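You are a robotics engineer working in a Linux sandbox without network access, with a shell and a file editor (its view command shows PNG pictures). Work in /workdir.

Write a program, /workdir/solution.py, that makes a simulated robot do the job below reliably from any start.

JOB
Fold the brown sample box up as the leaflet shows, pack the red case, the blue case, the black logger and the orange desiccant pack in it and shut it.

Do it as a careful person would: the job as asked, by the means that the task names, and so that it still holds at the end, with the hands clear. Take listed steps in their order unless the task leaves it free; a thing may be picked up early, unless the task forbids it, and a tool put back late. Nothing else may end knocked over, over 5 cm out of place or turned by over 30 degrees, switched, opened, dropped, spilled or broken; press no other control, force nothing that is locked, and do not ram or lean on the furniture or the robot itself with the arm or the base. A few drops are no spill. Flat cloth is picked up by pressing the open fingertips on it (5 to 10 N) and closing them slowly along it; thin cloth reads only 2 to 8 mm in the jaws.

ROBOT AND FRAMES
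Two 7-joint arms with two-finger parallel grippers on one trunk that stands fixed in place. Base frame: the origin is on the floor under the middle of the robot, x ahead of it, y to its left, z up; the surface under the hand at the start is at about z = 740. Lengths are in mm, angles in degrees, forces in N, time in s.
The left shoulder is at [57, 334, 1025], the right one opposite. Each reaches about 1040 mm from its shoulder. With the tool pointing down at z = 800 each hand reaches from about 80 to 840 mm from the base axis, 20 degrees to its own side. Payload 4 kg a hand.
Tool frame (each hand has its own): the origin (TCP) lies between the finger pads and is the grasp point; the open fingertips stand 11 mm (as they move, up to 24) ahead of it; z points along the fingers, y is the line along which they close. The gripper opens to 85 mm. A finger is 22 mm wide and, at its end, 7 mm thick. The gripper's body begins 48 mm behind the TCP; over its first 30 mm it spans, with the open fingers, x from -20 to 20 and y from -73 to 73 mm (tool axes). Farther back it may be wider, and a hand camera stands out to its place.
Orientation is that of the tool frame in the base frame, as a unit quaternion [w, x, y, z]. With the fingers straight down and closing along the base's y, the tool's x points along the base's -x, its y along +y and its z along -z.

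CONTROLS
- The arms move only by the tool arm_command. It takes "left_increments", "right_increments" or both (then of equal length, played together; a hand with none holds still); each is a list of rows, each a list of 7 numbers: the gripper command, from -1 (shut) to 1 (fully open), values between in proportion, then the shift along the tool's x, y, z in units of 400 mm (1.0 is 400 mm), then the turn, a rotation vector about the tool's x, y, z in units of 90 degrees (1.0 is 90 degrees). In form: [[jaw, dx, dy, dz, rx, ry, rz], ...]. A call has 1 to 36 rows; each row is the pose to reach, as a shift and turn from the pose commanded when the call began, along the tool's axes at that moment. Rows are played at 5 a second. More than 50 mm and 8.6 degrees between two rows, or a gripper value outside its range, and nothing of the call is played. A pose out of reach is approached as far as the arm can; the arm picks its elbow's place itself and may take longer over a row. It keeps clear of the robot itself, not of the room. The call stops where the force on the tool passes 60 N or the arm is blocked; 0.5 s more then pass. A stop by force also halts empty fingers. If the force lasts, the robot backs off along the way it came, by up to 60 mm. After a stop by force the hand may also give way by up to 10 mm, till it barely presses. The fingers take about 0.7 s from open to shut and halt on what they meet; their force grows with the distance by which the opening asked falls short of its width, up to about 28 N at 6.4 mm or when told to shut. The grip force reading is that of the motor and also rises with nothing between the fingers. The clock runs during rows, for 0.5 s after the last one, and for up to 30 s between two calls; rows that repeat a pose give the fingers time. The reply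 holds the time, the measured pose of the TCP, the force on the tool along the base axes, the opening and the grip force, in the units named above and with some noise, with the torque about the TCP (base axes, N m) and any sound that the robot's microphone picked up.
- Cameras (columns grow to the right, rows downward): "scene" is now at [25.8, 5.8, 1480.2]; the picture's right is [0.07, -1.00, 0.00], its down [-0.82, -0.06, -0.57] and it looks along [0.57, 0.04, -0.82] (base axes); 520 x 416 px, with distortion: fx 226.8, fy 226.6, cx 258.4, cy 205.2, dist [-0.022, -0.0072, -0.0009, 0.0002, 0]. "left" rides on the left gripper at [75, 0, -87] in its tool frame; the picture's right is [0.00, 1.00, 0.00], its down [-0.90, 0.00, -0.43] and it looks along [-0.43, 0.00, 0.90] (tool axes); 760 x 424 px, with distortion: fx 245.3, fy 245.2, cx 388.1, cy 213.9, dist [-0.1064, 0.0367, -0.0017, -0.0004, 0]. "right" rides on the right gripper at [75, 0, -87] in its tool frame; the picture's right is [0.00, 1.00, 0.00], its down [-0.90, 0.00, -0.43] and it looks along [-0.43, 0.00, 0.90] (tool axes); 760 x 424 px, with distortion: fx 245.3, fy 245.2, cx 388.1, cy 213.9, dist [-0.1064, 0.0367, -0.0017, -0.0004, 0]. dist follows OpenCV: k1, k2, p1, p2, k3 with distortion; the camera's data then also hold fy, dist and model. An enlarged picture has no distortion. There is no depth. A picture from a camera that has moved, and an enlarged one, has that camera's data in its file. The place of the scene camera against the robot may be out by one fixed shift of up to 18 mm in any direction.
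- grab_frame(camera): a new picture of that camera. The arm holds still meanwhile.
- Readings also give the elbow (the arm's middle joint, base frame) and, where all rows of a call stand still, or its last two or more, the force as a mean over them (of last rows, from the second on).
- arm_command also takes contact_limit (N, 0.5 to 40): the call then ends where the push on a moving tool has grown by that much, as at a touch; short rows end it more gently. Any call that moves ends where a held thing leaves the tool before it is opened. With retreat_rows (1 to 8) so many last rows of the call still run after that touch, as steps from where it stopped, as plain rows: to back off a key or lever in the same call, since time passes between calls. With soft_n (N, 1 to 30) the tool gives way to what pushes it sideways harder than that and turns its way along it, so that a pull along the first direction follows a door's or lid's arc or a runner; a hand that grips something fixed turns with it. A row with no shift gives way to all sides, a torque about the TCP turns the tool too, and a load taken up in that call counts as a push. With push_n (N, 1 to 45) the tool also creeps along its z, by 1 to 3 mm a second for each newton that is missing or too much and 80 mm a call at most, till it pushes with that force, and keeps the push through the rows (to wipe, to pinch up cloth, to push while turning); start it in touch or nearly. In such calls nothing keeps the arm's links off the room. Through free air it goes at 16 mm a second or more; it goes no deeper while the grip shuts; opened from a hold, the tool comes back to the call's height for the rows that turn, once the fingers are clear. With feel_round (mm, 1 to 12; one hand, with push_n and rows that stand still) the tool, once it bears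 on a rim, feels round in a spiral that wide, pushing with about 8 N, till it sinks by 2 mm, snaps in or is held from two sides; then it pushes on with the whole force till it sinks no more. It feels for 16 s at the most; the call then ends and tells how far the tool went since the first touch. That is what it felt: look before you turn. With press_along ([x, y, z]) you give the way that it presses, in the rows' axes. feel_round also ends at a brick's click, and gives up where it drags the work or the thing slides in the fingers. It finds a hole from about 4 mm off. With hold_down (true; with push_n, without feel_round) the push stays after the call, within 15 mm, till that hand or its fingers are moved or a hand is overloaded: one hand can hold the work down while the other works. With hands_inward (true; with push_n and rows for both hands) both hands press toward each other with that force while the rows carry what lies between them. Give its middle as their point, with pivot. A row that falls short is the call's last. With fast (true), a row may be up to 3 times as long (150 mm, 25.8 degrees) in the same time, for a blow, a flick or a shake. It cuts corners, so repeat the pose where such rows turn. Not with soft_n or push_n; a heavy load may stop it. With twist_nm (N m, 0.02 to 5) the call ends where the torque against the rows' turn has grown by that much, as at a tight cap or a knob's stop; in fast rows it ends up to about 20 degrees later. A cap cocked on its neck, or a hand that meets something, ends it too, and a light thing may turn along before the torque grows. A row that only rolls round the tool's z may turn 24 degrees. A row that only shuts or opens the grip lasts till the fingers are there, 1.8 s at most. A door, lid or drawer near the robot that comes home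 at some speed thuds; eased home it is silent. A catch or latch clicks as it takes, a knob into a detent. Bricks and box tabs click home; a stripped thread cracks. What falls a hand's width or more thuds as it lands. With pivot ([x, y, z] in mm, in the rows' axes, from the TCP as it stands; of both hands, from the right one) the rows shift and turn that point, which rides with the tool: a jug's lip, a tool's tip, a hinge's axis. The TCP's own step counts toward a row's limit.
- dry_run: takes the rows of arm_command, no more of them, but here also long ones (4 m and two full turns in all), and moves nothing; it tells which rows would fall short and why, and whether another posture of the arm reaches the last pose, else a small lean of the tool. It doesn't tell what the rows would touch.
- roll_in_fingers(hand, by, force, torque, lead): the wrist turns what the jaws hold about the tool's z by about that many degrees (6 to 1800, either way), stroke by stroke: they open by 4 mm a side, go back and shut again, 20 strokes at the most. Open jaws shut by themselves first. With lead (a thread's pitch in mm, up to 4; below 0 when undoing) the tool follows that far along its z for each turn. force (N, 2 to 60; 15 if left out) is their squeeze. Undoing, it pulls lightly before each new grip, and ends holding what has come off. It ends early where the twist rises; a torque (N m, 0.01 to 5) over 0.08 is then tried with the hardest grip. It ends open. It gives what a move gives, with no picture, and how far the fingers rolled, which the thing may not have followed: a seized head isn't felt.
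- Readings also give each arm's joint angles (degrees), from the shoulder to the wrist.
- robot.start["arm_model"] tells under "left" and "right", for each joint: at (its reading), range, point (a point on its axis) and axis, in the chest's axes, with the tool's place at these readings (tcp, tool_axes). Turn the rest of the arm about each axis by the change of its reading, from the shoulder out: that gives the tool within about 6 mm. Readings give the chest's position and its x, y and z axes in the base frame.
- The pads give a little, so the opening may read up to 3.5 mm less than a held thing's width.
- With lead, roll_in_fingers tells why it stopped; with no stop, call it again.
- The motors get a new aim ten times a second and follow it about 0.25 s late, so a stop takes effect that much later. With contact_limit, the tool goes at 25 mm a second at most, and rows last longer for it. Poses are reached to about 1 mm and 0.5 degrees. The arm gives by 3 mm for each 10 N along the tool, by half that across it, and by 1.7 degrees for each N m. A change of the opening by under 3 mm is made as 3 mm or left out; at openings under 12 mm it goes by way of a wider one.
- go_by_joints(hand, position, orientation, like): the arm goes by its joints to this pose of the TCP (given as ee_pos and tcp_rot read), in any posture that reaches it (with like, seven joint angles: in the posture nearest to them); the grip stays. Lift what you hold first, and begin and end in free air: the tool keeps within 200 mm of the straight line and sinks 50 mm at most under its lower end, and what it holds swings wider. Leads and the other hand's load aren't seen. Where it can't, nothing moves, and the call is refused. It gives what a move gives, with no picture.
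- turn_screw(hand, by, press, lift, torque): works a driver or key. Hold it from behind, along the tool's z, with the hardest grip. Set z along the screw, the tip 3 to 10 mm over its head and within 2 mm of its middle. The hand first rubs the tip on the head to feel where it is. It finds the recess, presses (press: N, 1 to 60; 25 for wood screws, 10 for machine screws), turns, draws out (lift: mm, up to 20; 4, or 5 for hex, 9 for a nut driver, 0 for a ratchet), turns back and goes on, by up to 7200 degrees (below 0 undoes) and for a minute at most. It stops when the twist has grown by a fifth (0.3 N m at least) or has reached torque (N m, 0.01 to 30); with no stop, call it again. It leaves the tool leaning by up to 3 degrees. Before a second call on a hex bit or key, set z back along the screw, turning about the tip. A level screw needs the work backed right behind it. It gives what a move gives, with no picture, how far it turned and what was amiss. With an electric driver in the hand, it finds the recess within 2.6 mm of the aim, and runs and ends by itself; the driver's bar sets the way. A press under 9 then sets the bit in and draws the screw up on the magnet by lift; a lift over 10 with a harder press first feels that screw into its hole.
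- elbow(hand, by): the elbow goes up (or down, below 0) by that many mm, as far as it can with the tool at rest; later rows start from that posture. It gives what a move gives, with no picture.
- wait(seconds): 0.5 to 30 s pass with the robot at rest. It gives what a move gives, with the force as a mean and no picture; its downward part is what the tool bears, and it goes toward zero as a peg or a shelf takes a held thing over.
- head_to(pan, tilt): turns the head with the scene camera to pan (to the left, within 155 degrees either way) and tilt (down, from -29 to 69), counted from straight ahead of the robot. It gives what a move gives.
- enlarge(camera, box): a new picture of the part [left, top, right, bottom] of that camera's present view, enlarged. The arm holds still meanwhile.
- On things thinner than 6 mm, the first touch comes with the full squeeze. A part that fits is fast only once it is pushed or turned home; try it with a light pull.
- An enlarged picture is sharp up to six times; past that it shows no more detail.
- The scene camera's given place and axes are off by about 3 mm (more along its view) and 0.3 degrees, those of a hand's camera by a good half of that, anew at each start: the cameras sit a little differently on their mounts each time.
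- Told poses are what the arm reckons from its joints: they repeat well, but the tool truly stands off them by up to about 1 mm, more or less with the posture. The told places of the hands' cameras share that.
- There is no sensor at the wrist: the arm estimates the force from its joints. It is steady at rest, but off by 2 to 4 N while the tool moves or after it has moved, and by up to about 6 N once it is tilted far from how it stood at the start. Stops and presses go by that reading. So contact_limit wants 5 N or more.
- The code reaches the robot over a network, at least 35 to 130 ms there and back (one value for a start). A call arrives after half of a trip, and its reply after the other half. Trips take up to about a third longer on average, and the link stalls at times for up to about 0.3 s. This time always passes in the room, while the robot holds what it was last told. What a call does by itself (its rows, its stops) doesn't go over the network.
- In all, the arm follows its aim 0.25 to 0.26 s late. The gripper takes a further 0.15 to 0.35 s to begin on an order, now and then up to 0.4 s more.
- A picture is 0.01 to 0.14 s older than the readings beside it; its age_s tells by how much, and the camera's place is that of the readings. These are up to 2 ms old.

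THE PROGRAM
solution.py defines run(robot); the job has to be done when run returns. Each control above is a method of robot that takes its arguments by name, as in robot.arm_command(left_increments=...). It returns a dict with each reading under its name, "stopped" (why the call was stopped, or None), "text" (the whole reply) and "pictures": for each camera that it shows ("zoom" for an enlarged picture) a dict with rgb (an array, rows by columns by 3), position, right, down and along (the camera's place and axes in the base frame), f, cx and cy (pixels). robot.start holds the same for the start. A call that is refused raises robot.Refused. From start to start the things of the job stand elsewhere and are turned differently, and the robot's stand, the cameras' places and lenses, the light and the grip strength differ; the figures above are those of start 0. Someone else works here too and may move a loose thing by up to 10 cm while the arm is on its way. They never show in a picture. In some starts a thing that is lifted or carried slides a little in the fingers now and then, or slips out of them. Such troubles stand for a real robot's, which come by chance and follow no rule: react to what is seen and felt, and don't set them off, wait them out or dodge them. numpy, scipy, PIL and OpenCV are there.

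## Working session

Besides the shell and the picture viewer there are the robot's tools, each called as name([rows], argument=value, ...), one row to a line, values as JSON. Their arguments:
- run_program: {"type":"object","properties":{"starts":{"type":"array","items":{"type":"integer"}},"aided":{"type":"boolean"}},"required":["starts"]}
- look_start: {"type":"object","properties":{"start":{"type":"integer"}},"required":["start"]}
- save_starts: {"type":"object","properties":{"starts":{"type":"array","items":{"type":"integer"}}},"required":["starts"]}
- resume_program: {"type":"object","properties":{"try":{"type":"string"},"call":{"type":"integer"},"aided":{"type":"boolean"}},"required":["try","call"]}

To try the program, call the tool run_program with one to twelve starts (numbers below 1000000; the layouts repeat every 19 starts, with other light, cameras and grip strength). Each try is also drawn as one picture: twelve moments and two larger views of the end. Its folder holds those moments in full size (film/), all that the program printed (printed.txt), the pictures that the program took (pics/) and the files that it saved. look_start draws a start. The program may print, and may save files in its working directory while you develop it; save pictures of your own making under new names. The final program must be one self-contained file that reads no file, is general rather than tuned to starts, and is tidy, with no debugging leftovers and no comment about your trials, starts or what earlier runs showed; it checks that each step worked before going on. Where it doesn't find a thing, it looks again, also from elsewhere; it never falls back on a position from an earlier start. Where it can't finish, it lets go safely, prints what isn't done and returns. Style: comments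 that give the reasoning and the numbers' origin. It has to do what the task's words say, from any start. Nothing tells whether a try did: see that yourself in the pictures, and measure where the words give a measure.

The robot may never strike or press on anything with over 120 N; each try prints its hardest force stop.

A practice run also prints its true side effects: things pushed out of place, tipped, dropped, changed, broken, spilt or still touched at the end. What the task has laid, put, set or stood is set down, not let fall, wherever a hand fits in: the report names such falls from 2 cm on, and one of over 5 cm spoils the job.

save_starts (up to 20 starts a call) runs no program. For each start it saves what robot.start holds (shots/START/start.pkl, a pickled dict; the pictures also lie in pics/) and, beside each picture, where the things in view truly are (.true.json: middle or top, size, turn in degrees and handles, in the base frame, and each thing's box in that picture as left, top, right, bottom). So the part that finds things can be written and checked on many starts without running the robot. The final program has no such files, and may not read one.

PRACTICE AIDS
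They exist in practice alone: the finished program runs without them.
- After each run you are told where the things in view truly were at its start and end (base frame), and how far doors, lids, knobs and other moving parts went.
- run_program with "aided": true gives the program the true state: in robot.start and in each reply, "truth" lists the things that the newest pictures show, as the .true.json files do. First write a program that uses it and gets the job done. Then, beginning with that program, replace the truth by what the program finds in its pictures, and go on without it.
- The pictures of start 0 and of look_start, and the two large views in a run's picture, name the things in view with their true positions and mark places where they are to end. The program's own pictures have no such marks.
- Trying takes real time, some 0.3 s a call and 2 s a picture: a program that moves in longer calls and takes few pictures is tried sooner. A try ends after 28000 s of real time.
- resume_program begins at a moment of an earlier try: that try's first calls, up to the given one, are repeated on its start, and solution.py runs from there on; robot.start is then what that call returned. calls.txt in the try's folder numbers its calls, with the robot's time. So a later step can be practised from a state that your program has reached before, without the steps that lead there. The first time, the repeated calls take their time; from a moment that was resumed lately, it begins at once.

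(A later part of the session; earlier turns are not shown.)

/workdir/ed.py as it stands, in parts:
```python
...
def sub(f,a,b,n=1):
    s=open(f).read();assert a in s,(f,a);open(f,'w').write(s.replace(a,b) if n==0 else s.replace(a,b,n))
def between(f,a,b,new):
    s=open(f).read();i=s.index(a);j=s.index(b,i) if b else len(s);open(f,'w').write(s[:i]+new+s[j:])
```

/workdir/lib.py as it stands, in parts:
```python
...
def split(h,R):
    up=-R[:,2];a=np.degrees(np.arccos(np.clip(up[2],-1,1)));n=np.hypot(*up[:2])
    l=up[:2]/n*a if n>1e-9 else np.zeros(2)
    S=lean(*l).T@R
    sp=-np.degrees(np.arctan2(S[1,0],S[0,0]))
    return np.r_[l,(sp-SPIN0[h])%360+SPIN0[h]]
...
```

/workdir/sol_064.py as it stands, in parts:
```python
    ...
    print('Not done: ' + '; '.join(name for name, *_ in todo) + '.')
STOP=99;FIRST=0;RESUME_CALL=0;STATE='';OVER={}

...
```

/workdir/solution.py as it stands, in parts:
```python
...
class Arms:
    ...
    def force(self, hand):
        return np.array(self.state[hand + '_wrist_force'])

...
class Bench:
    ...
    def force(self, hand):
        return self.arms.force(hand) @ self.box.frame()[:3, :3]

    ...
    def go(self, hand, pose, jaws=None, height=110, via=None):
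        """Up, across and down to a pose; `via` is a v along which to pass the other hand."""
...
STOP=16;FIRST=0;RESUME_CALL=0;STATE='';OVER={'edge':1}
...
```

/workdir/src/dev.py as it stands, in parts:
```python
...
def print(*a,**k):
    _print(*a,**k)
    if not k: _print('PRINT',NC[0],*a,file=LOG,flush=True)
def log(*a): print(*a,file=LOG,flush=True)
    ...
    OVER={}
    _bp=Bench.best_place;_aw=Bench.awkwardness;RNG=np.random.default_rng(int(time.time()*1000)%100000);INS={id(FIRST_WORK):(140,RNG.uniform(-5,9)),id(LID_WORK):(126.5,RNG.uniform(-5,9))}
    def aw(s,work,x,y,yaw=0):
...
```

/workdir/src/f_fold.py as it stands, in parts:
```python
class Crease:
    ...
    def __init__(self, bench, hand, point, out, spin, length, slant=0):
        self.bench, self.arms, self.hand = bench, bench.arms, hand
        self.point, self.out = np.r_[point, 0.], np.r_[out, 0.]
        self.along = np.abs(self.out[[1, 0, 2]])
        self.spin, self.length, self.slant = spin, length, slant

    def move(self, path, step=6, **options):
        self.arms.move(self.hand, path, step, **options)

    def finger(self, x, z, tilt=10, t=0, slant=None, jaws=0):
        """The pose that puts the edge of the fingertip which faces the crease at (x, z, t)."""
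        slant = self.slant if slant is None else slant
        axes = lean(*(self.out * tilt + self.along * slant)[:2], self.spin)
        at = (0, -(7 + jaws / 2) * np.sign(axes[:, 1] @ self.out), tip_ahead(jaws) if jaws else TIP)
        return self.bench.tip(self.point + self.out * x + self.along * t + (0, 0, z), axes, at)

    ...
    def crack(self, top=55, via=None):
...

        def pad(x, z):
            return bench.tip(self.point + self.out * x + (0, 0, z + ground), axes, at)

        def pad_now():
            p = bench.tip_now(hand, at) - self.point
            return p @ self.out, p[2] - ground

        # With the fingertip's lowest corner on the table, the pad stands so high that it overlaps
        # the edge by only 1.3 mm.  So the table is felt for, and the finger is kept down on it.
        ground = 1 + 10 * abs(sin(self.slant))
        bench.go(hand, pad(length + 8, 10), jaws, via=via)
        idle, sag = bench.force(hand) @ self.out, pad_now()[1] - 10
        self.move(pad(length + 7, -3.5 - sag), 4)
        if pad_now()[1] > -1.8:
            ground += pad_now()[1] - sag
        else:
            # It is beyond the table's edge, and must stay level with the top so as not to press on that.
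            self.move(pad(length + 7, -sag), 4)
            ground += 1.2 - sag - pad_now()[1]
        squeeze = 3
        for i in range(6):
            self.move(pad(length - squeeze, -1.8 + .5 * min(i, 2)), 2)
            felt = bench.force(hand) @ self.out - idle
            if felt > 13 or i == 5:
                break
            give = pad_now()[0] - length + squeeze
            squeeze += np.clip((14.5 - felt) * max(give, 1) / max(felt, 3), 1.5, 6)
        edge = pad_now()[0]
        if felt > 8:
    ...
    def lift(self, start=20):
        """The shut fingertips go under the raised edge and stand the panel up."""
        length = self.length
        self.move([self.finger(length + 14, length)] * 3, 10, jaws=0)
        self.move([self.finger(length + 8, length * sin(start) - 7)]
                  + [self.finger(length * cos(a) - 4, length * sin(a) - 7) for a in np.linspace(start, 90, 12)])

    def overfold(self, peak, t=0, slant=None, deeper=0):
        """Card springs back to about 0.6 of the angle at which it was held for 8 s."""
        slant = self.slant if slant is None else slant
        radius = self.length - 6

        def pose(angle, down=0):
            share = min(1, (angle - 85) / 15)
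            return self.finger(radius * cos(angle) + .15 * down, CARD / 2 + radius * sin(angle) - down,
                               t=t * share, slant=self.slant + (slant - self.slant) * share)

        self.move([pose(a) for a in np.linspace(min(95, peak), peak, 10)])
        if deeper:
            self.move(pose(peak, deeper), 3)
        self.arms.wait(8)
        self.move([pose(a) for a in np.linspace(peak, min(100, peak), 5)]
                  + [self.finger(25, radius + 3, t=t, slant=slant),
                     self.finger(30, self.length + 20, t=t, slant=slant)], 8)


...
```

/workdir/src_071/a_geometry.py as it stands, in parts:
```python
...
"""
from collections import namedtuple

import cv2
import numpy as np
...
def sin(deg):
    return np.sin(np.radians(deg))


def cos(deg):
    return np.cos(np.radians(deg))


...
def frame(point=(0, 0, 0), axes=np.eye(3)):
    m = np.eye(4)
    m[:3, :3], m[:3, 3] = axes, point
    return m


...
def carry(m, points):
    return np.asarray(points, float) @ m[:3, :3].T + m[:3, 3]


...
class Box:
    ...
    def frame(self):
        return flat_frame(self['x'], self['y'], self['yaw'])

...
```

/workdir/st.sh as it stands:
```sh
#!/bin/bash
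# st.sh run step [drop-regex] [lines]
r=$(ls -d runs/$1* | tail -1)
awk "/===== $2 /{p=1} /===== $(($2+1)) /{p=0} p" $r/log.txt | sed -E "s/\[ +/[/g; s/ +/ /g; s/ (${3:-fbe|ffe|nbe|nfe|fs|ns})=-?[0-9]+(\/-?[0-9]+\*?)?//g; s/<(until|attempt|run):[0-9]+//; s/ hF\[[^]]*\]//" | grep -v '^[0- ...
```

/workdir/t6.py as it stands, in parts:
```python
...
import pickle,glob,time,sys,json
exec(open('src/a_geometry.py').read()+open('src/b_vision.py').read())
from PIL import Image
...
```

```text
truly, parts that move: brown sample box right side turns from 90 (shut) to 0 (open) degrees: 0 at the start, 0 to 152.7 on the way, 89.6 at the end; brown sample box inner wall turns from 90 (shut) to 0 (open) degrees: -0 at the start, -0 to 124.7 on the way, 86.3 at the end; brown sample box right front ear turns from 90 (shut) to 0 (open) degrees: -0 at the start, -51.8 to 145.3 on the way, 89.6 at the end; brown sample box front wall turns from 90 (shut) to 0 (open) degrees: -0 at the start, -0.2 to 90.6 on the way, 89.4 at the end; brown sample box wall top turns from 90 (shut) to 0 (open) degrees: -0 at the start, -3.2 to 95 on the way, 92.9 at the end; brown sample box right back ear turns from 90 (shut) to 0 (open) degrees: 0 at the start, -51.7 to 143.5 on the way, 84.5 at the end; brown sample box back wall turns from 90 (shut) to 0 (open) degrees: -0 at the start, -1.5 to 80.5 on the way, 31.9 at the end; brown sample box left side turns from 90 (shut) to 0 (open) degrees: 0 at the start, 0 to 146.1 on the way, 89.6 at the end
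finished 361

start 237: the program ran to its end; ended at 644 s after 358 calls; force stops 0; side effects: box lid is still touched; picture: runs/076_start237/film.png
truly, at the start (base frame, mm): brown sample box middle [458.0, -215.0, 741.0], turned 169.0 degrees; red case middle [601.0, 157.0, 755.0], turned -106.0 degrees; brown sample box inside top [458.0, -217.0, 743.0], turned 169.0 degrees; blue case middle [669.0, 133.0, 755.0], turned -113.0 degrees; black logger middle [737.0, 109.0, 754.0], turned -107.0 degrees; orange desiccant pack middle [805.0, 85.0, 755.0], turned -111.0 degrees; brown sample box left back ear middle [552.0, -340.0, 741.0], turned to 0.0 degrees (shut 90.0, open 0.0); brown sample box left side middle [572.0, -237.0, 741.0], turned to 0.0 degrees (shut 90.0, open 0.0); brown sample box back wall middle [439.0, -319.0, 741.0], turned to -0.0 degrees (shut 90.0, open 0.0); brown sample box left lid wing middle [523.0, -441.0, 741.0], turned to 0.0 degrees (shut 90.0, open 0.0); brown sample box lid middle [420.0, -418.0, 741.0], turned to 0.0 degrees (shut 90.0, open 0.0); brown sample box left front ear middle [592.0, -131.0, 741.0], turned to -0.0 degrees (shut 90.0, open 0.0); brown sample box front wall middle [478.0, -111.0, 741.0], turned to -0.0 degrees (shut 90.0, open 0.0); leaflet middle [779.0, -219.0, 873.0], turned -82.0 degrees; brown sample box right back ear middle [325.0, -297.0, 741.0], turned to 0.0 degrees (shut 90.0, open 0.0); brown sample box right side middle [345.0, -194.0, 741.0], turned to 0.0 degrees (shut 90.0, open 0.0)
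truly, at the end (base frame, mm): brown sample box middle [424.0, -149.0, 785.0], turned -179.0 degrees; red case middle [601.0, 157.0, 755.0], turned -106.0 degrees; brown sample box inside top [424.0, -151.0, 785.0], turned -179.0 degrees; brown sample box lid middle [426.0, -343.0, 741.0], turned to 0.1 degrees (shut 90.0, open 0.0); brown sample box right lid wing middle [341.0, -347.0, 760.0], turned to 93.6 degrees (shut 90.0, open 0.0); brown sample box left lid wing middle [512.0, -345.0, 760.0], turned to 94.5 degrees (shut 90.0, open 0.0); brown sample box lid flap middle [427.0, -431.0, 757.0], turned to 53.6 degrees (shut 90.0, open 0.0); brown sample box back wall middle [425.0, -242.0, 741.0], turned to 32.1 degrees (shut 90.0, open 0.0); brown sample box left back ear middle [490.0, -229.0, 763.0], turned to 85.2 degrees (shut 90.0, open 0.0); brown sample box right back ear middle [360.0, -231.0, 762.0], turned to 84.4 degrees (shut 90.0, open 0.0); brown sample box left side middle [516.0, -161.0, 805.0], turned to 89.6 degrees (shut 90.0, open 0.0); brown sample box right side middle [333.0, -163.0, 805.0], turned to 89.5 degrees (shut 90.0, open 0.0); brown sample box wall top middle [424.0, -108.0, 867.0], turned to 93.0 degrees (shut 90.0, open 0.0); brown sample box inner wall middle [424.0, -99.0, 845.0], turned to 86.2 degrees (shut 90.0, open 0.0); brown sample box front wall middle [424.0, -93.0, 849.0], turned to 89.4 degrees (shut 90.0, open 0.0); leaflet middle [779.0, -219.0, 873.0], turned -82.0 degrees
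truly, parts that move: brown sample box left back ear turns from 90 (shut) to 0 (open) degrees: 0 at the start, -30.1 to 144.7 on the way, 85.2 at the end; brown sample box left side turns from 90 (shut) to 0 (open) degrees: 0 at the start, 0 to 147.3 on the way, 89.6 at the end; brown sample box back wall turns from 90 (shut) to 0 (open) degrees: -0 at the start, -1.8 to 82.9 on the way, 32.1 at the end; brown sample box left lid wing turns from 90 (shut) to 0 (open) degrees: 0 at the start, 0 to 159.1 on the way, 94.5 at the end; brown sample box lid turns from 90 (shut) to 0 (open) degrees: 0 at the start, -0.3 to 6 on the way, 0.1 at the end; brown sample box left front ear turns from 90 (shut) to 0 (open) degrees: -0 at the start, -30.2 to 145.4 on the way, 89.6 at the end; brown sample box front wall turns from 90 (shut) to 0 (open) degrees: -0 at the start, -0.2 to 90.7 on the way, 89.4 at the end; brown sample box right back ear turns from 90 (shut) to 0 (open) degrees: 0 at the start, -44.1 to 142.8 on the way, 84.4 at the end
finished 358

start 243: the program ran to its end; ended at 663 s after 362 calls; force stops 0; side effects: box lid is still touched; picture: runs/076_start243/film.png
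truly, at the start (base frame, mm): brown sample box middle [358.0, -205.0, 741.0], turned 172.0 degrees; red case middle [588.0, 73.0, 755.0], turned 97.0 degrees; brown sample box inside top [358.0, -206.0, 743.0], turned 172.0 degrees; blue case middle [516.0, 68.0, 755.0], turned 90.0 degrees; black logger middle [445.0, 64.0, 754.0], turned 96.0 degrees; orange desiccant pack middle [373.0, 59.0, 755.0], turned 92.0 degrees; manifold y valve middle [532.0, 329.0, 785.0], turned 90.0 degrees; leaflet middle [656.0, -283.0, 873.0], turned -104.0 degrees; manifold y valve middle [632.0, 329.0, 785.0], turned 90.0 degrees; goods board middle [480.0, 66.0, 743.0], turned 94.0 degrees; brown sample box left side middle [473.0, -220.0, 741.0], turned to 0.0 degrees (shut 90.0, open 0.0); manifold y valve middle [532.0, 401.0, 785.0], turned 90.0 degrees; brown sample box left back ear middle [458.0, -325.0, 741.0], turned to 0.0 degrees (shut 90.0, open 0.0); manifold y valve middle [632.0, 401.0, 785.0], turned 90.0 degrees; valve board middle [585.0, 365.0, 751.0], turned -90.0 degrees; brown sample box left front ear middle [487.0, -114.0, 741.0], turned to -0.0 degrees (shut 90.0, open 0.0)
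truly, at the end (base frame, mm): brown sample box middle [340.0, -190.0, 786.0], turned 180.0 degrees; brown sample box inside top [340.0, -193.0, 786.0], turned 180.0 degrees; black logger middle [445.0, 64.0, 754.0], turned 96.0 degrees; orange desiccant pack middle [373.0, 59.0, 755.0], turned 92.0 degrees; brown sample box lid middle [339.0, -384.0, 741.0], turned to 1.2 degrees (shut 90.0, open 0.0); brown sample box right lid wing middle [253.0, -387.0, 760.0], turned to 94.6 degrees (shut 90.0, open 0.0); brown sample box left lid wing middle [424.0, -388.0, 760.0], turned to 95.8 degrees (shut 90.0, open 0.0); brown sample box lid flap middle [338.0, -472.0, 757.0], turned to 53.6 degrees (shut 90.0, open 0.0); brown sample box back wall middle [339.0, -284.0, 742.0], turned to 31.0 degrees (shut 90.0, open 0.0); brown sample box right back ear middle [275.0, -271.0, 763.0], turned to 84.4 degrees (shut 90.0, open 0.0); brown sample box left back ear middle [404.0, -272.0, 763.0], turned to 85.0 degrees (shut 90.0, open 0.0); brown sample box right side middle [248.0, -203.0, 806.0], turned to 89.6 degrees (shut 90.0, open 0.0); brown sample box left side middle [431.0, -204.0, 806.0], turned to 89.5 degrees (shut 90.0, open 0.0); brown sample box wall top middle [340.0, -150.0, 868.0], turned to 92.8 degrees (shut 90.0, open 0.0); brown sample box inner wall middle [340.0, -140.0, 846.0], turned to 86.3 degrees (shut 90.0, open 0.0); brown sample box front wall middle [340.0, -134.0, 850.0], turned to 89.4 degrees (shut 90.0, open 0.0)
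truly, parts that move: brown sample box left side turns from 90 (shut) to 0 (open) degrees: 0 at the start, 0 to 146.6 on the way, 89.5 at the end; brown sample box left back ear turns from 90 (shut) to 0 (open) degrees: 0 at the start, -27.9 to 145 on the way, 85 at the end; brown sample box left front ear turns from 90 (shut) to 0 (open) degrees: -0 at the start, -27.9 to 147.1 on the way, 89.6 at the end; brown sample box back wall turns from 90 (shut) to 0 (open) degrees: -0 at the start, -1.2 to 79.9 on the way, 31 at the end; brown sample box left lid wing turns from 90 (shut) to 0 (open) degrees: 0 at the start, 0 to 161.1 on the way, 95.8 at the end; brown sample box lid flap turns from 90 (shut) to 0 (open) degrees: 0 at the start, -3.2 to 100.9 on the way, 53.6 at the end; brown sample box lid turns from 90 (shut) to 0 (open) degrees: 0 at the start, -0.4 to 9.1 on the way, 1.2 at the end; brown sample box right lid wing turns from 90 (shut) to 0 (open) degrees: 0 at the start, 0 to 159.1 on the way, 94.6 at the end
finished 362

start 244: the program ran to its end; ended at 748 s after 433 calls; force stops 1, the hardest at 60 N; side effects: box lid is still touched; picture: runs/076_start244/film.png
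truly, at the start (base frame, mm): brown sample box middle [501.0, -171.0, 741.0], turned 179.0 degrees; red case middle [456.0, 88.0, 755.0], turned -88.0 degrees; brown sample box inside top [501.0, -173.0, 743.0], turned 179.0 degrees; blue case middle [528.0, 87.0, 755.0], turned -95.0 degrees; black logger middle [600.0, 86.0, 754.0], turned -89.0 degrees; orange desiccant pack middle [672.0, 85.0, 755.0], turned -93.0 degrees; brown sample box back wall middle [499.0, -277.0, 741.0], turned to -0.0 degrees (shut 90.0, open 0.0); manifold y valve middle [632.0, 379.0, 785.0], turned 90.0 degrees; brown sample box left side middle [617.0, -174.0, 741.0], turned to 0.0 degrees (shut 90.0, open 0.0); brown sample box right side middle [385.0, -169.0, 741.0], turned to 0.0 degrees (shut 90.0, open 0.0); brown sample box left back ear middle [614.0, -279.0, 741.0], turned to 0.0 degrees (shut 90.0, open 0.0); brown sample box right back ear middle [383.0, -274.0, 741.0], turned to 0.0 degrees (shut 90.0, open 0.0); goods board middle [564.0, 86.0, 743.0], turned -91.0 degrees; brown sample box front wall middle [503.0, -65.0, 741.0], turned to -0.0 degrees (shut 90.0, open 0.0); brown sample box lid middle [497.0, -377.0, 741.0], turned to 0.0 degrees (shut 90.0, open 0.0); brown sample box wall top middle [504.0, -38.0, 741.0], turned to -0.0 degrees (shut 90.0, open 0.0)
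truly, at the end (base frame, mm): brown sample box middle [426.0, -142.0, 785.0], turned -179.0 degrees; red case middle [456.0, 88.0, 755.0], turned -88.0 degrees; brown sample box inside top [426.0, -144.0, 785.0], turned -179.0 degrees; blue case middle [528.0, 87.0, 755.0], turned -95.0 degrees; brown sample box lid middle [428.0, -336.0, 741.0], turned to 0.9 degrees (shut 90.0, open 0.0); brown sample box right lid wing middle [343.0, -340.0, 760.0], turned to 95.0 degrees (shut 90.0, open 0.0); brown sample box left lid wing middle [513.0, -338.0, 760.0], turned to 95.8 degrees (shut 90.0, open 0.0); brown sample box lid flap middle [429.0, -423.0, 758.0], turned to 57.6 degrees (shut 90.0, open 0.0); brown sample box back wall middle [427.0, -236.0, 742.0], turned to 30.8 degrees (shut 90.0, open 0.0); brown sample box left back ear middle [492.0, -222.0, 763.0], turned to 85.4 degrees (shut 90.0, open 0.0); brown sample box right back ear middle [362.0, -224.0, 763.0], turned to 84.1 degrees (shut 90.0, open 0.0); brown sample box left side middle [518.0, -154.0, 806.0], turned to 89.6 degrees (shut 90.0, open 0.0); brown sample box right side middle [335.0, -156.0, 806.0], turned to 89.5 degrees (shut 90.0, open 0.0); brown sample box wall top middle [426.0, -100.0, 867.0], turned to 92.8 degrees (shut 90.0, open 0.0); brown sample box front wall middle [426.0, -85.0, 849.0], turned to 89.4 degrees (shut 90.0, open 0.0); leaflet middle [778.0, -212.0, 873.0], turned -91.0 degrees
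truly, parts that move: brown sample box back wall turns from 90 (shut) to 0 (open) degrees: -0 at the start, -1.4 to 77.6 on the way, 30.8 at the end; brown sample box left side turns from 90 (shut) to 0 (open) degrees: 0 at the start, 0 to 146.6 on the way, 89.6 at the end; brown sample box right side turns from 90 (shut) to 0 (open) degrees: 0 at the start, 0 to 154 on the way, 89.5 at the end; brown sample box left back ear turns from 90 (shut) to 0 (open) degrees: 0 at the start, -27.9 to 145.4 on the way, 85.4 at the end; brown sample box right back ear turns from 90 (shut) to 0 (open) degrees: 0 at the start, -56.5 to 142.9 on the way, 84.1 at the end; brown sample box front wall turns from 90 (shut) to 0 (open) degrees: -0 at the start, -0.2 to 90.6 on the way, 89.4 at the end; brown sample box lid turns from 90 (shut) to 0 (open) degrees: 0 at the start, -0.4 to 16.3 on the way, 0.9 at the end; brown sample box wall top turns from 90 (shut) to 0 (open) degrees: -0 at the start, -2 to 95 on the way, 92.8 at the end
folding the near side: the left hand was stopped: stopped in row 11 (right hand): the force on the tool passed its limit at 60 N (the readings are from after the stop); the commanded pose is now the measured one
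finished 433

start 238: the program ran to its end; ended at 656 s after 361 calls; force stops 0; side effects: box lid is still touched; picture: runs/076_start238/film.png
truly, at the start (base frame, mm): brown sample box middle [445.0, -183.0, 741.0], turned 149.0 degrees; red case middle [432.0, 126.0, 755.0], turned -74.0 degrees; brown sample box inside top [445.0, -184.0, 743.0], turned 149.0 degrees; blue case middle [502.0, 143.0, 755.0], turned -81.0 degrees; black logger middle [572.0, 160.0, 754.0], turned -75.0 degrees; orange desiccant pack middle [642.0, 176.0, 755.0], turned -79.0 degrees; brown sample box front wall middle [499.0, -92.0, 741.0], turned to -0.0 degrees (shut 90.0, open 0.0); brown sample box left front ear middle [600.0, -149.0, 741.0], turned to -0.0 degrees (shut 90.0, open 0.0); brown sample box wall top middle [513.0, -68.0, 741.0], turned to -0.0 degrees (shut 90.0, open 0.0); brown sample box left side middle [545.0, -241.0, 741.0], turned to 0.0 degrees (shut 90.0, open 0.0); leaflet middle [739.0, -205.0, 873.0], turned -88.0 degrees; brown sample box inner wall middle [527.0, -45.0, 741.0], turned to 0.0 degrees (shut 90.0, open 0.0); manifold y valve middle [582.0, 429.0, 785.0], turned 90.0 degrees; goods board middle [537.0, 151.0, 743.0], turned -77.0 degrees; brown sample box right front ear middle [401.0, -31.0, 741.0], turned to -0.0 degrees (shut 90.0, open 0.0); brown sample box back wall middle [392.0, -274.0, 741.0], turned to -0.0 degrees (shut 90.0, open 0.0)
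truly, at the end (base frame, mm): brown sample box middle [373.0, -177.0, 786.0], turned -180.0 degrees; red case middle [432.0, 126.0, 755.0], turned -74.0 degrees; brown sample box inside top [373.0, -180.0, 787.0], turned -180.0 degrees; blue case middle [502.0, 143.0, 755.0], turned -81.0 degrees; brown sample box lid middle [374.0, -371.0, 741.0], turned to 1.7 degrees (shut 90.0, open 0.0); brown sample box right lid wing middle [289.0, -374.0, 760.0], turned to 94.6 degrees (shut 90.0, open 0.0); brown sample box left lid wing middle [460.0, -374.0, 760.0], turned to 92.6 degrees (shut 90.0, open 0.0); brown sample box lid flap middle [374.0, -459.0, 757.0], turned to 53.2 degrees (shut 90.0, open 0.0); brown sample box back wall middle [374.0, -271.0, 742.0], turned to 30.5 degrees (shut 90.0, open 0.0); brown sample box left back ear middle [438.0, -258.0, 764.0], turned to 85.3 degrees (shut 90.0, open 0.0); brown sample box right back ear middle [309.0, -259.0, 764.0], turned to 84.1 degrees (shut 90.0, open 0.0); brown sample box left side middle [465.0, -190.0, 807.0], turned to 89.6 degrees (shut 90.0, open 0.0); brown sample box right side middle [282.0, -190.0, 807.0], turned to 89.6 degrees (shut 90.0, open 0.0); brown sample box wall top middle [373.0, -136.0, 869.0], turned to 93.0 degrees (shut 90.0, open 0.0); brown sample box inner wall middle [373.0, -127.0, 846.0], turned to 86.1 degrees (shut 90.0, open 0.0); brown sample box front wall middle [373.0, -121.0, 850.0], turned to 89.4 degrees (shut 90.0, open 0.0)
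truly, parts that move: brown sample box front wall turns from 90 (shut) to 0 (open) degrees: -0 at the start, -0.2 to 90.6 on the way, 89.4 at the end; brown sample box left front ear turns from 90 (shut) to 0 (open) degrees: -0 at the start, -27.9 to 146.8 on the way, 89.6 at the end; brown sample box wall top turns from 90 (shut) to 0 (open) degrees: -0 at the start, -2 to 95 on the way, 93 at the end; brown sample box left side turns from 90 (shut) to 0 (open) degrees: 0 at the start, 0 to 146.7 on the way, 89.6 at the end; brown sample box inner wall turns from 90 (shut) to 0 (open) degrees: 0 at the start, 0 to 124.8 on the way, 86.1 at the end; brown sample box right front ear turns from 90 (shut) to 0 (open) degrees: -0 at the start, -57.6 to 144.7 on the way, 89.6 at the end; brown sample box back wall turns from 90 (shut) to 0 (open) degrees: -0 at the start, -1.2 to 77.1 on the way, 30.5 at the end; brown sample box right side turns from 90 (shut) to 0 (open) degrees: 0 at the start, 0 to 154.4 on the way, 89.6 at the end
finished 361

start 246: the program ran to its end; ended at 654 s after 346 calls; force stops 0; side effects: box lid is still touched; picture: runs/076_start246/film.png
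truly, at the start (base frame, mm): brown sample box middle [479.0, -130.0, 741.0], turned 176.0 degrees; red case middle [416.0, 157.0, 755.0], turned -92.0 degrees; brown sample box inside top [479.0, -132.0, 743.0], turned 176.0 degrees; blue case middle [487.0, 151.0, 755.0], turned -99.0 degrees; black logger middle [559.0, 144.0, 754.0], turned -93.0 degrees; orange desiccant pack middle [631.0, 138.0, 755.0], turned -97.0 degrees; goods board middle [523.0, 148.0, 743.0], turned -95.0 degrees; manifold y valve middle [582.0, 429.0, 785.0], turned 90.0 degrees; brown sample box inner wall middle [491.0, 29.0, 741.0], turned to 0.0 degrees (shut 90.0, open 0.0); manifold y valve middle [682.0, 429.0, 785.0], turned 90.0 degrees; brown sample box back wall middle [471.0, -236.0, 741.0], turned to -0.0 degrees (shut 90.0, open 0.0); brown sample box right back ear middle [356.0, -226.0, 741.0], turned to 0.0 degrees (shut 90.0, open 0.0); brown sample box right side middle [363.0, -121.0, 741.0], turned to 0.0 degrees (shut 90.0, open 0.0); brown sample box wall top middle [489.0, 3.0, 741.0], turned to -0.0 degrees (shut 90.0, open 0.0); manifold y valve middle [582.0, 501.0, 785.0], turned 90.0 degrees; brown sample box front wall middle [487.0, -25.0, 741.0], turned to -0.0 degrees (shut 90.0, open 0.0)
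truly, at the end (base frame, mm): brown sample box middle [364.0, -175.0, 785.0], turned -179.0 degrees; red case middle [416.0, 157.0, 755.0], turned -92.0 degrees; brown sample box inside top [364.0, -178.0, 785.0], turned -179.0 degrees; blue case middle [487.0, 151.0, 755.0], turned -99.0 degrees; brown sample box lid middle [367.0, -369.0, 741.0], turned to 0.0 degrees (shut 90.0, open 0.0); brown sample box left lid wing middle [452.0, -371.0, 760.0], turned to 95.8 degrees (shut 90.0, open 0.0); brown sample box right lid wing middle [282.0, -374.0, 760.0], turned to 96.5 degrees (shut 90.0, open 0.0); brown sample box lid flap middle [369.0, -457.0, 757.0], turned to 52.9 degrees (shut 90.0, open 0.0); brown sample box back wall middle [365.0, -269.0, 741.0], turned to 31.8 degrees (shut 90.0, open 0.0); brown sample box left back ear middle [430.0, -255.0, 763.0], turned to 85.7 degrees (shut 90.0, open 0.0); brown sample box right back ear middle [300.0, -258.0, 762.0], turned to 84.3 degrees (shut 90.0, open 0.0); brown sample box left side middle [456.0, -186.0, 805.0], turned to 89.5 degrees (shut 90.0, open 0.0); brown sample box right side middle [272.0, -190.0, 805.0], turned to 89.5 degrees (shut 90.0, open 0.0); brown sample box wall top middle [363.0, -134.0, 867.0], turned to 92.7 degrees (shut 90.0, open 0.0); brown sample box inner wall middle [363.0, -125.0, 844.0], turned to 86.4 degrees (shut 90.0, open 0.0); brown sample box front wall middle [363.0, -119.0, 848.0], turned to 89.4 degrees (shut 90.0, open 0.0)
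truly, parts that move: brown sample box inner wall turns from 90 (shut) to 0 (open) degrees: 0 at the start, 0 to 124.3 on the way, 86.4 at the end; brown sample box back wall turns from 90 (shut) to 0 (open) degrees: -0 at the start, -1.4 to 81.8 on the way, 31.8 at the end; brown sample box right back ear turns from 90 (shut) to 0 (open) degrees: 0 at the start, -46.6 to 142.8 on the way, 84.3 at the end; brown sample box right side turns from 90 (shut) to 0 (open) degrees: 0 at the start, 0 to 151.3 on the way, 89.5 at the end; brown sample box wall top turns from 90 (shut) to 0 (open) degrees: -0 at the start, -1.9 to 94.7 on the way, 92.7 at the end; brown sample box front wall turns from 90 (shut) to 0 (open) degrees: -0 at the start, -0.2 to 90.6 on the way, 89.4 at the end; brown sample box lid turns from 90 (shut) to 0 (open) degrees: 0 at the start, -0.4 to 10.3 on the way, 0 at the end; brown sample box right lid wing turns from 90 (shut) to 0 (open) degrees: 0 at the start, 0 to 162.1 on the way, 96.5 at the end
finished 346

start 251: the program ran to its end; ended at 731 s after 401 calls; force stops 0; side effects: box lid is still touched; picture: runs/076_start251/film.png
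truly, at the start (base frame, mm): brown sample box middle [470.0, -161.0, 741.0], turned -156.0 degrees; red case middle [733.0, 135.0, 755.0], turned 82.0 degrees; brown sample box inside top [470.0, -162.0, 743.0], turned -156.0 degrees; blue case middle [662.0, 148.0, 755.0], turned 75.0 degrees; black logger middle [592.0, 162.0, 754.0], turned 81.0 degrees; orange desiccant pack middle [521.0, 175.0, 755.0], turned 77.0 degrees; manifold y valve middle [632.0, 429.0, 785.0], turned 90.0 degrees; manifold y valve middle [632.0, 501.0, 785.0], turned 90.0 degrees; manifold y valve middle [732.0, 429.0, 785.0], turned 90.0 degrees; goods board middle [627.0, 155.0, 743.0], turned 79.0 degrees; brown sample box left side middle [575.0, -114.0, 741.0], turned to 0.0 degrees (shut 90.0, open 0.0); brown sample box back wall middle [513.0, -257.0, 741.0], turned to -0.0 degrees (shut 90.0, open 0.0); brown sample box left back ear middle [618.0, -210.0, 741.0], turned to 0.0 degrees (shut 90.0, open 0.0); valve board middle [685.0, 465.0, 751.0], turned -90.0 degrees; brown sample box front wall middle [427.0, -64.0, 741.0], turned to -0.0 degrees (shut 90.0, open 0.0); manifold y valve middle [732.0, 501.0, 785.0], turned 90.0 degrees
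truly, at the end (base frame, mm): brown sample box middle [440.0, -143.0, 785.0], turned -179.0 degrees; brown sample box inside top [440.0, -145.0, 785.0], turned -179.0 degrees; black logger middle [592.0, 162.0, 754.0], turned 81.0 degrees; orange desiccant pack middle [521.0, 175.0, 755.0], turned 77.0 degrees; brown sample box lid middle [442.0, -337.0, 741.0], turned to 0.1 degrees (shut 90.0, open 0.0); brown sample box right lid wing middle [355.0, -341.0, 760.0], turned to 89.1 degrees (shut 90.0, open 0.0); brown sample box left lid wing middle [528.0, -339.0, 760.0], turned to 95.2 degrees (shut 90.0, open 0.0); brown sample box lid flap middle [443.0, -425.0, 757.0], turned to 53.6 degrees (shut 90.0, open 0.0); brown sample box back wall middle [441.0, -236.0, 741.0], turned to 31.8 degrees (shut 90.0, open 0.0); brown sample box right back ear middle [376.0, -225.0, 762.0], turned to 84.5 degrees (shut 90.0, open 0.0); brown sample box left back ear middle [506.0, -223.0, 763.0], turned to 85.4 degrees (shut 90.0, open 0.0); brown sample box right side middle [349.0, -157.0, 805.0], turned to 89.6 degrees (shut 90.0, open 0.0); brown sample box left side middle [532.0, -154.0, 805.0], turned to 89.5 degrees (shut 90.0, open 0.0); brown sample box wall top middle [440.0, -101.0, 867.0], turned to 92.8 degrees (shut 90.0, open 0.0); brown sample box inner wall middle [440.0, -92.0, 845.0], turned to 86.4 degrees (shut 90.0, open 0.0); brown sample box front wall middle [439.0, -86.0, 848.0], turned to 89.4 degrees (shut 90.0, open 0.0)
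truly, parts that move: brown sample box left side turns from 90 (shut) to 0 (open) degrees: 0 at the start, 0 to 146.3 on the way, 89.5 at the end; brown sample box back wall turns from 90 (shut) to 0 (open) degrees: -0 at the start, -1.7 to 82.2 on the way, 31.8 at the end; brown sample box left back ear turns from 90 (shut) to 0 (open) degrees: 0 at the start, -27.9 to 145.7 on the way, 85.4 at the end; brown sample box front wall turns from 90 (shut) to 0 (open) degrees: -0 at the start, -0.2 to 90.6 on the way, 89.4 at the end; brown sample box left front ear turns from 90 (shut) to 0 (open) degrees: -0 at the start, -27.9 to 146.2 on the way, 89.6 at the end; brown sample box right side turns from 90 (shut) to 0 (open) degrees: 0 at the start, 0 to 153.8 on the way, 89.6 at the end; brown sample box wall top turns from 90 (shut) to 0 (open) degrees: -0 at the start, -2.2 to 95 on the way, 92.8 at the end; brown sample box right back ear turns from 90 (shut) to 0 (open) degrees: 0 at the start, -55.6 to 144 on the way, 84.5 at the end
finished 401

start 262: the program ran to its end; ended at 665 s after 342 calls; force stops 0; side effects: box lid is still touched; picture: runs/076_start262/film.png
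truly, at the start (base frame, mm): brown sample box middle [358.0, -205.0, 741.0], turned 172.0 degrees; red case middle [588.0, 73.0, 755.0], turned 97.0 degrees; brown sample box inside top [358.0, -206.0, 743.0], turned 172.0 degrees; blue case middle [516.0, 68.0, 755.0], turned 90.0 degrees; black logger middle [445.0, 64.0, 754.0], turned 96.0 degrees; orange desiccant pack middle [373.0, 59.0, 755.0], turned 92.0 degrees; leaflet middle [656.0, -283.0, 873.0], turned -104.0 degrees; brown sample box left side middle [473.0, -220.0, 741.0], turned to 0.0 degrees (shut 90.0, open 0.0); brown sample box left back ear middle [458.0, -325.0, 741.0], turned to 0.0 degrees (shut 90.0, open 0.0); brown sample box back wall middle [344.0, -309.0, 741.0], turned to -0.0 degrees (shut 90.0, open 0.0); brown sample box left front ear middle [487.0, -114.0, 741.0], turned to -0.0 degrees (shut 90.0, open 0.0); brown sample box left lid wing middle [434.0, -426.0, 741.0], turned to 0.0 degrees (shut 90.0, open 0.0); brown sample box front wall middle [373.0, -100.0, 741.0], turned to -0.0 degrees (shut 90.0, open 0.0); brown sample box lid middle [330.0, -409.0, 741.0], turned to 0.0 degrees (shut 90.0, open 0.0); goods board middle [480.0, 66.0, 743.0], turned 94.0 degrees; brown sample box wall top middle [376.0, -73.0, 741.0], turned to -0.0 degrees (shut 90.0, open 0.0)
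truly, at the end (base frame, mm): brown sample box middle [329.0, -196.0, 786.0], turned -180.0 degrees; brown sample box inside top [329.0, -198.0, 787.0], turned -180.0 degrees; black logger middle [445.0, 64.0, 754.0], turned 96.0 degrees; orange desiccant pack middle [373.0, 59.0, 755.0], turned 92.0 degrees; brown sample box lid middle [331.0, -390.0, 741.0], turned to 1.7 degrees (shut 90.0, open 0.0); brown sample box right lid wing middle [246.0, -393.0, 760.0], turned to 95.3 degrees (shut 90.0, open 0.0); brown sample box left lid wing middle [417.0, -392.0, 760.0], turned to 94.5 degrees (shut 90.0, open 0.0); brown sample box lid flap middle [332.0, -477.0, 758.0], turned to 57.1 degrees (shut 90.0, open 0.0); brown sample box back wall middle [330.0, -289.0, 742.0], turned to 30.3 degrees (shut 90.0, open 0.0); brown sample box left back ear middle [395.0, -276.0, 764.0], turned to 86.3 degrees (shut 90.0, open 0.0); brown sample box right back ear middle [265.0, -278.0, 764.0], turned to 84.0 degrees (shut 90.0, open 0.0); brown sample box left side middle [421.0, -208.0, 807.0], turned to 89.5 degrees (shut 90.0, open 0.0); brown sample box right side middle [238.0, -210.0, 807.0], turned to 89.5 degrees (shut 90.0, open 0.0); brown sample box wall top middle [329.0, -155.0, 868.0], turned to 92.6 degrees (shut 90.0, open 0.0); brown sample box inner wall middle [329.0, -145.0, 846.0], turned to 86.5 degrees (shut 90.0, open 0.0); brown sample box front wall middle [329.0, -139.0, 850.0], turned to 89.4 degrees (shut 90.0, open 0.0)
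truly, parts that move: brown sample box left side turns from 90 (shut) to 0 (open) degrees: 0 at the start, 0 to 146.7 on the way, 89.5 at the end; brown sample box left back ear turns from 90 (shut) to 0 (open) degrees: 0 at the start, -27.9 to 146.7 on the way, 86.3 at the end; brown sample box back wall turns from 90 (shut) to 0 (open) degrees: -0 at the start, -1.3 to 76.6 on the way, 30.3 at the end; brown sample box left front ear turns from 90 (shut) to 0 (open) degrees: -0 at the start, -27.9 to 148.7 on the way, 89.6 at the end; brown sample box left lid wing turns from 90 (shut) to 0 (open) degrees: 0 at the start, 0 to 158.9 on the way, 94.5 at the end; brown sample box front wall turns from 90 (shut) to 0 (open) degrees: -0 at the start, -0.2 to 90.6 on the way, 89.4 at the end; brown sample box lid turns from 90 (shut) to 0 (open) degrees: 0 at the start, -0.3 to 17.7 on the way, 1.7 at the end; brown sample box wall top turns from 90 (shut) to 0 (open) degrees: -0 at the start, -3.3 to 94.6 on the way, 92.6 at the end
finished 342
```

```bash
cd /workdir && cat > cr2.py <<'EOF'
import re,sys,glob,numpy as np
vec=lambda l:[np.array(x.split(),float) for x in re.findall(r'\[([^\]]*)\]',l)]
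steps=[int(s) for s in sys.argv[1].split(',')]
for f in sorted(sum((glob.glob(f'runs/{p}*/log.txt') for p in sys.argv[2:]),[])):
    L=[l for l in open(f).read().split('\n') if not l.startswith('   ')];step=None;cur=None;edge=0;x=0;out=[]
    for i,l in enumerate(L):
        if l.startswith('====='): step=int(l.split()[1])
        if l.startswith('edge'): edge=float(l.split()[1])
        if 'LOOK' in l and ' at [' in l: x=vec(l)[0][0]
        if step not in steps: continue
        if re.match(r'\d+ go:\d+<crack',l): v=vec(l);nom=v[0][2]-v[1][2]-10;cur=[]
        elif re.match(r'\d+ crack',l) and cur is not None: cur.append((l.split()[1],vec(l),l))
        elif cur and not re.match(r'\d+ settle',l):
            names=[c[0] for c in cur];k=0 if step in(2,4,14,15) else 1
            free=len(set(names))>=5 or (len(names)>1 and abs(cur[1][1][0][k]-cur[0][1][0][k])<2)
            sq=[c for c in cur[1+free:] if c[0]==cur[1+free][0]] if len(cur)>1+free else []
            arc=cur[1+free+len(sq)] if len(cur)>1+free+len(sq) else None
            m=re.search(r' (ns|nw|fs|iw|flap)=(\d+)',' '+cur[-1][2].split('|')[1]) if 0 else None
            key={2:'ns',4:'fs',9:'iw',12:'flap',14:'fw',15:'nw'}[step];m=re.findall(r' %s=-?\d+/(\d+)'%key,l)
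            out.append(f"  {step} in{x-edge-(140 if step==2 else 126.5):+.0f} {'free' if free else 'tabl'} z"+','.join(f'{c[1][0][2]-nom:+.1f}' for c in sq)+' F'+','.join(f'{c[1][2][k]:.0f}' for c in sq)+(f" arcF{arc[1][2][k]:.0f}" if arc else '')+(' OK'+m[-1] if m else ' STOP' if 'PRINT' in l else ' fail'));cur=None
    print(f[5:-8]);print('\n'.join(out))
EOF
python3 cr2.py 2,15 076
```

```text
076_start232
  2 in+1 free z-0.6,-0.6,-0.6,-1.0 F-3,-10,-13,-14 arcF-16 OK24
  15 in+13 free z-0.5 F-14 arcF-1 fail
  15 in+13 free z-0.5,-0.5 F-14,-17 arcF-1 fail
  15 in+14 free z+0.2,+0.0 F-5,-16 arcF-16 OK25
076_start233
  2 in+9 free z-0.4,-0.6,-0.7 F-2,-9,-15 arcF-17 OK21
  15 in+8 free z-0.3,-0.5 F-6,-16 arcF-16 OK24
076_start236
  2 in+1 free z-0.8,-0.5,-0.2,-0.6,-0.7 F-2,-6,-9,-11,-13 arcF-12 OK25
  15 in+8 free z+0.2,-0.1,+0.1 F-6,-11,-14 arcF-14 OK25
076_start237
  2 in-1 free z-1.1,-0.9,-1.1 F-3,-8,-15 arcF-16 OK23
  15 in+4 free z-0.9,-0.5 F-4,-14 arcF-14 OK27
076_start238
  2 in+3 free z-0.5,-0.2,-0.3,-0.5 F-3,-7,-11,-13 arcF-17 OK22
  15 in-1 free z-0.4,-0.4,-0.3 F-9,-12,-15 arcF-14 OK26
076_start243
  2 in+47 tabl z+0.4,+0.4,+0.3,+0.2 F-5,-7,-13,-15 arcF-18 OK22
  15 in+13 tabl z-0.9 F-24 arcF-3 fail
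  15 in+13 tabl z-0.0,-0.0,-0.2,-0.1 F-7,-12,-13,-17 arcF-20 OK24
076_start244
  2 in-0 free z-0.5,-0.6,-0.6,-0.5 F-3,-9,-13,-15 arcF0 STOP
  2 in+2 free z-0.8,-0.8,-0.8,-0.9 F-4,-7,-11,-14 arcF-17 OK22
  15 in+4 free z+0.1,+0.0,-0.2,-0.2 F-6,-9,-11,-13 arcF-14 OK26
076_start246
  2 in+3 free z-1.3,-1.3,-1.4,-1.5 F-3,-7,-12,-14 arcF-16 OK23
  15 in-8 free z-0.4,-0.5 F-5,-13 arcF-13 OK26
076_start251
  2 in+2 free z-0.4,-0.6,-0.5 F-4,-9,-14 arcF-17 OK23
  15 in+10 free z-0.1,-0.2 F-10,-12 arcF1 fail
  15 in+10 free z-0.3 F-11 arcF4 fail
  15 in+11 free z+0.2,+0.2,+0.2,+0.1 F-8,-8,-11,-14 arcF-13 OK24
076_start262
  2 in+48 tabl z+0.1,+0.2,-0.2,-0.2 F-3,-8,-12,-13 arcF-17 OK20
  15 in+6 free z-0.3,-0.4 F-9,-13 arcF-13 OK27
```

```bash
cd /workdir && ./st.sh 076_start244 2 'fbe|ffe' 5,24 170; ./st.sh 076_start232 15 'fbe|ffe|nbe|nfe|fs|ns|fw|wt|iw|bw|flap' 1,60 170 | grep -B9 -A9 '60 N (the' | head -22
```

```text
59 press:820<hold:844 R[-0.3 -10.8 6.3] e[-0.3 -0.8 10.2] F[-3.1 -1.5 28.7] w0/0 | 
61 LOOK hold:846<fold:1120 0.2s at [435.5 -170.5 -0.7] ERR[-0.5 -0.5 0.3] n186 r0.26
62 brace:857<fold:1121 R[-0.5 -10.9 6.3] e[3.4 -0.5 10.2] F[0.7 1. 26.6] w0/0 | 
63 brace:857<fold:1121 R[-0.5 -10.8 6.3] e[5.7 -0.9 10.8] F[4. -0.1 26. ] w0/0 | 
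64 brace:857<fold:1121 R[-0.5 -10.8 6.3] e[6.8 -0.9 11.5] F[5.4 1.5 27.5] w0/0 | 
65 go:804<crack:1008 L[-135.5 -4.7 17.5] e[-0.3 -0.4 1. ] F[-0.8 -0.6 0.5] w26/0 | 
66 crack:1010<fold:1123 L[-135.1 -4.6 1.9] e[-0.9 -0.4 -0. ] F[-0.9 0.6 2.2] w26/0 | 
67 crack:1015<fold:1123 L[-135.4 -4. 5.5] e[-1.2 0.2 0.1] F[-0.5 0.3 1.1] w26/0 | 
68 crack:1019<fold:1123 L[-125.5 -4.3 6. ] e[-1.3 -0.1 0.2] F[-2.8 0.5 0.4] w26/0 | 
69 crack:1019<fold:1123 L[-124.9 -4.6 5.9] e[-6. -0.4 -0.3] F[-9.3 0.2 1.5] w27/0 | 
70 crack:1019<fold:1123 L[-124.5 -4.6 5.9] e[-9.8 -0.5 -0.8] F[-12.9 0.7 0.8] w28/0 | 
71 crack:1019<fold:1123 L[-124.1 -4.4 6. ] e[-11.4 -0.3 -0.7] F[-15.2 1.7 1.6] w28/0 | 
 ! 72 ['stopped in row 11 (right hand): the force on the tool passed its limit at 60 N (the readings are from after the stop); the commanded pose is now the measured one'
72 crack:1029<fold:1123 L[-119.8 -4.1 18.2] e[0. 0. 0.] F[0.4 0.3 1.2] w26/0 | 
PRINT 72 folding the near side: the left hand was stopped: stopped in row 11 (right hand): the force on the tool passed its limit at 60 N (the readings are from after the
73 let_go:863<let_go:1593 L[-121.1 -4.5 207.9] e[-1.4 -0.4 0.5] F[-1.2 -0.1 -0.6] w26/0 | 
74 let_go:863<let_go:1593 R[-0.3 -10.8 206.6] e[-0.8 0.3 -0.9] F[1.7 0. 1.7] w0/26 | 
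75 go:804<park:811 R[-1. -229.3 189.1] e[-1.3 0.7 -0.9] F[0.9 1.6 2.4] w0/26 | 
77 go:804<park:811 L[-0.9 229.2 190.8] e[-0.9 -0.9 0.8] F[-0.1 -0.9 0.1] w26/0 | 
81 LOOK recover:1106 0.6s at [438.6 -171.3 -1.1] ERR[-0.4 -0.3 -0.1] n351 r0.34
344 go:804<crack:1008 R[-117.8 -216.7 19.8] e[0. 0.4 -0.5] F[-1.5 -1.5 0.9] w34/0 | lid=3
345 crack:1010<fold:1308 R[-116.5 -217.4 6.8] e[0.3 -0.2 -0.2] F[-0.6 -1.3 0.6] w34/0 | lid=3
346 crack:1015<fold:1308 R[-116.5 -217.5 10.3] e[0.3 -0.3 -0.2] F[-1.8 -0.6 0.1] w34/0 | lid=3
347 crack:1019<fold:1308 R[-108.4 -217.8 10.5] e[-1.4 -0.7 0.8] F[-5. -3.9 3.6] w34/0 | lid=3
348 crack:1019<fold:1308 R[-107.2 -217.7 10.3] e[-5. -0.5 0.2] F[-15.5 -7.1 1. ] w36/0 | lid=3
349 crack:1029<fold:1308 R[-92.9 -217.7 39.7] e[-5.2 -0.6 2.4] F[-16.3 -5.1 9.6] w36/0 | lid=3 nw=49
351 crack:1034<fold:1308 R[-124. -217.4 52.8] e[-0.2 -0.2 0.4] F[-0.3 -2.4 -0.4] w34/0 | lid=3 nw=25
354 LOOK measure:1111<fold:1309 0.8s at [436.1 -128.8 -0.7] ERR[1.1 -0.9 -0.7] n204 r0.23 lid=0/3 nw=24/25
355 lift:1040<fold:1311 R[-147.3 -215.4 37.8] e[0.1 -0.9 -0.1] F[0.3 -0.6 0.4] w0/0 | lid=3 nw=25
 ! 356 ['stopped in row 16 (left hand): the force on the tool passed its limit at 60 N (the readings are from after the stop); the commanded pose is now the measured one'
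356 lift:1041<fold:1311 R[-126.8 -213.1 14.8] e[0. 0. 0.] F[0.5 -1.9 0.4] w0/0 | lid=2 nw=26
PRINT 356 folding the near wing: the right hand was stopped: stopped in row 16 (left hand): the force on the tool passed its limit at 60 N (the readings are from after th
357 let_go:863<let_go:1593 L[1. -210.1 208.1] e[-1. 0.7 0.4] F[0.1 -0.6 0.2] w0/0 | lid=3 nw=26
358 let_go:863<let_go:1593 R[-127.5 -213. 212.2] e[-0.8 0.2 -0.1] F[-0.5 -1.7 -0.9] w0/0 | lid=5 nw=26
359 go:804<park:811 R[-0.7 -228.8 190.1] e[-0.6 1.2 0.1] F[-0.2 -1.6 0. ] w0/0 | lid=5 nw=26
361 go:804<level_tray:1324 L[-0.9 -20.1 100.3] e[-1. -0.1 0.3] F[-0.5 -0.4 1.5] w0/0 |
362 level_tray:1325<recover:1104 L[-0.8 69.8 100.4] e[-0.9 -0.1 0.3] F[-0.6 -0.5 2.3] w0/0 | lid=5
363 go:798<park:811 L[-0.9 69.9 207.8] e[-1. -0.1 0.3] F[1.4 -0.3 0. ] w0/0 | lid=5 nw=26
364 go:804<park:811 L[-0.9 229.9 189.4] e[-1. -0.1 -0.6] F[-0.9 1.6 2.2] w0/0 | lid=5 nw=26
367 LOOK recover:1106 0.6s at [439.6 -126. 0. ] ERR[-0.4 -1. -1. ] n419 r0.51 lid=0/5 nw=24/26
PRINT 367 Could not fold the lid's near wing: folding the near wing did not work.
```

```bash
cd /workdir && cat > /tmp/e4.py <<'EOF'
import sys; sys.path.insert(0,'/workdir')
from ed import *
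between('f_fold.py', "        # With the fingertip's lowest corner on the table, the pad stands", "        squeeze = 3\n", """        # With the fingertip's lowest corner on the table, the pad overlaps the edge by only 1.3 mm.
        ground = 1 + 10 * abs(sin(self.slant))
        bench.go(hand, pad(length + 8, 10), jaws, via=via)
        idle, sag = bench.force(hand) @ self.out, pad_now()[1] - 10
        if carry(bench.box.frame(), self.point + self.out * length)[0] > bench.table_edge + 25:
            # So the table is felt for, and the finger starts in pressed 1.8 mm down on it.
            self.move(pad(length + 7, -3.5 - sag), 4)
            ground += max(pad_now()[1], -.5) - sag
        else:
            # Here it would catch on the table's own edge, so it comes in just over the top instead.
            self.move(pad(length + 7, 1 - sag), 4)
            ground += next(self.clearances) + 1.8 - (pad_now()[1] - 1 + sag)
""")
sub('f_fold.py', """        self.spin, self.length, self.slant = spin, length, slant
""", """        self.spin, self.length, self.slant = spin, length, slant
        self.clearances = cycle((.5, 1.1, -.1))      # the arm errs by 0.5 mm, so each try differs
""")
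sub('a_geometry.py', "from collections import namedtuple\n", "from collections import namedtuple\nfrom itertools import cycle\n")
between('f_fold.py', '''        """The shut fingertips go under the raised edge''', "    def overfold(", '''        """The shut fingertips go behind the raised edge, clear of the table, and stand the panel up."""
        length = self.length

        def height(angle):
            return max(length * sin(angle) - 7, 3 + 11 * abs(sin(self.slant)))

        self.move([self.finger(length + 14, length)] * 3, 10, jaws=0)
        self.move([self.finger(length + 8, height(start))]
                  + [self.finger(length * cos(a) - 4, height(a)) for a in np.linspace(start, 90, 12)])

''')
EOF
python3 /tmp/e4.py; cd /workdir; sed -i 's/(126.5,RNG.uniform(-5,9))/(126.5,RNG.uniform(2,16))/; s/(140,RNG.uniform(-5,9))/(140,RNG.uniform(0,14))/' src/dev.py; python3 mk.py 16 && sed -i "s/;OVER={}$/;OVER={'edge':1}/" solution.py; sed -i "s/free=len(set(names))>=5 or .*/free=cur[0][1][0][2]-cur[0][1][1][2]-nom>-1.5;f0=free;free=0/; s/'free' if free/'free' if f0/" cr2.py
```

```text
(no output)
```

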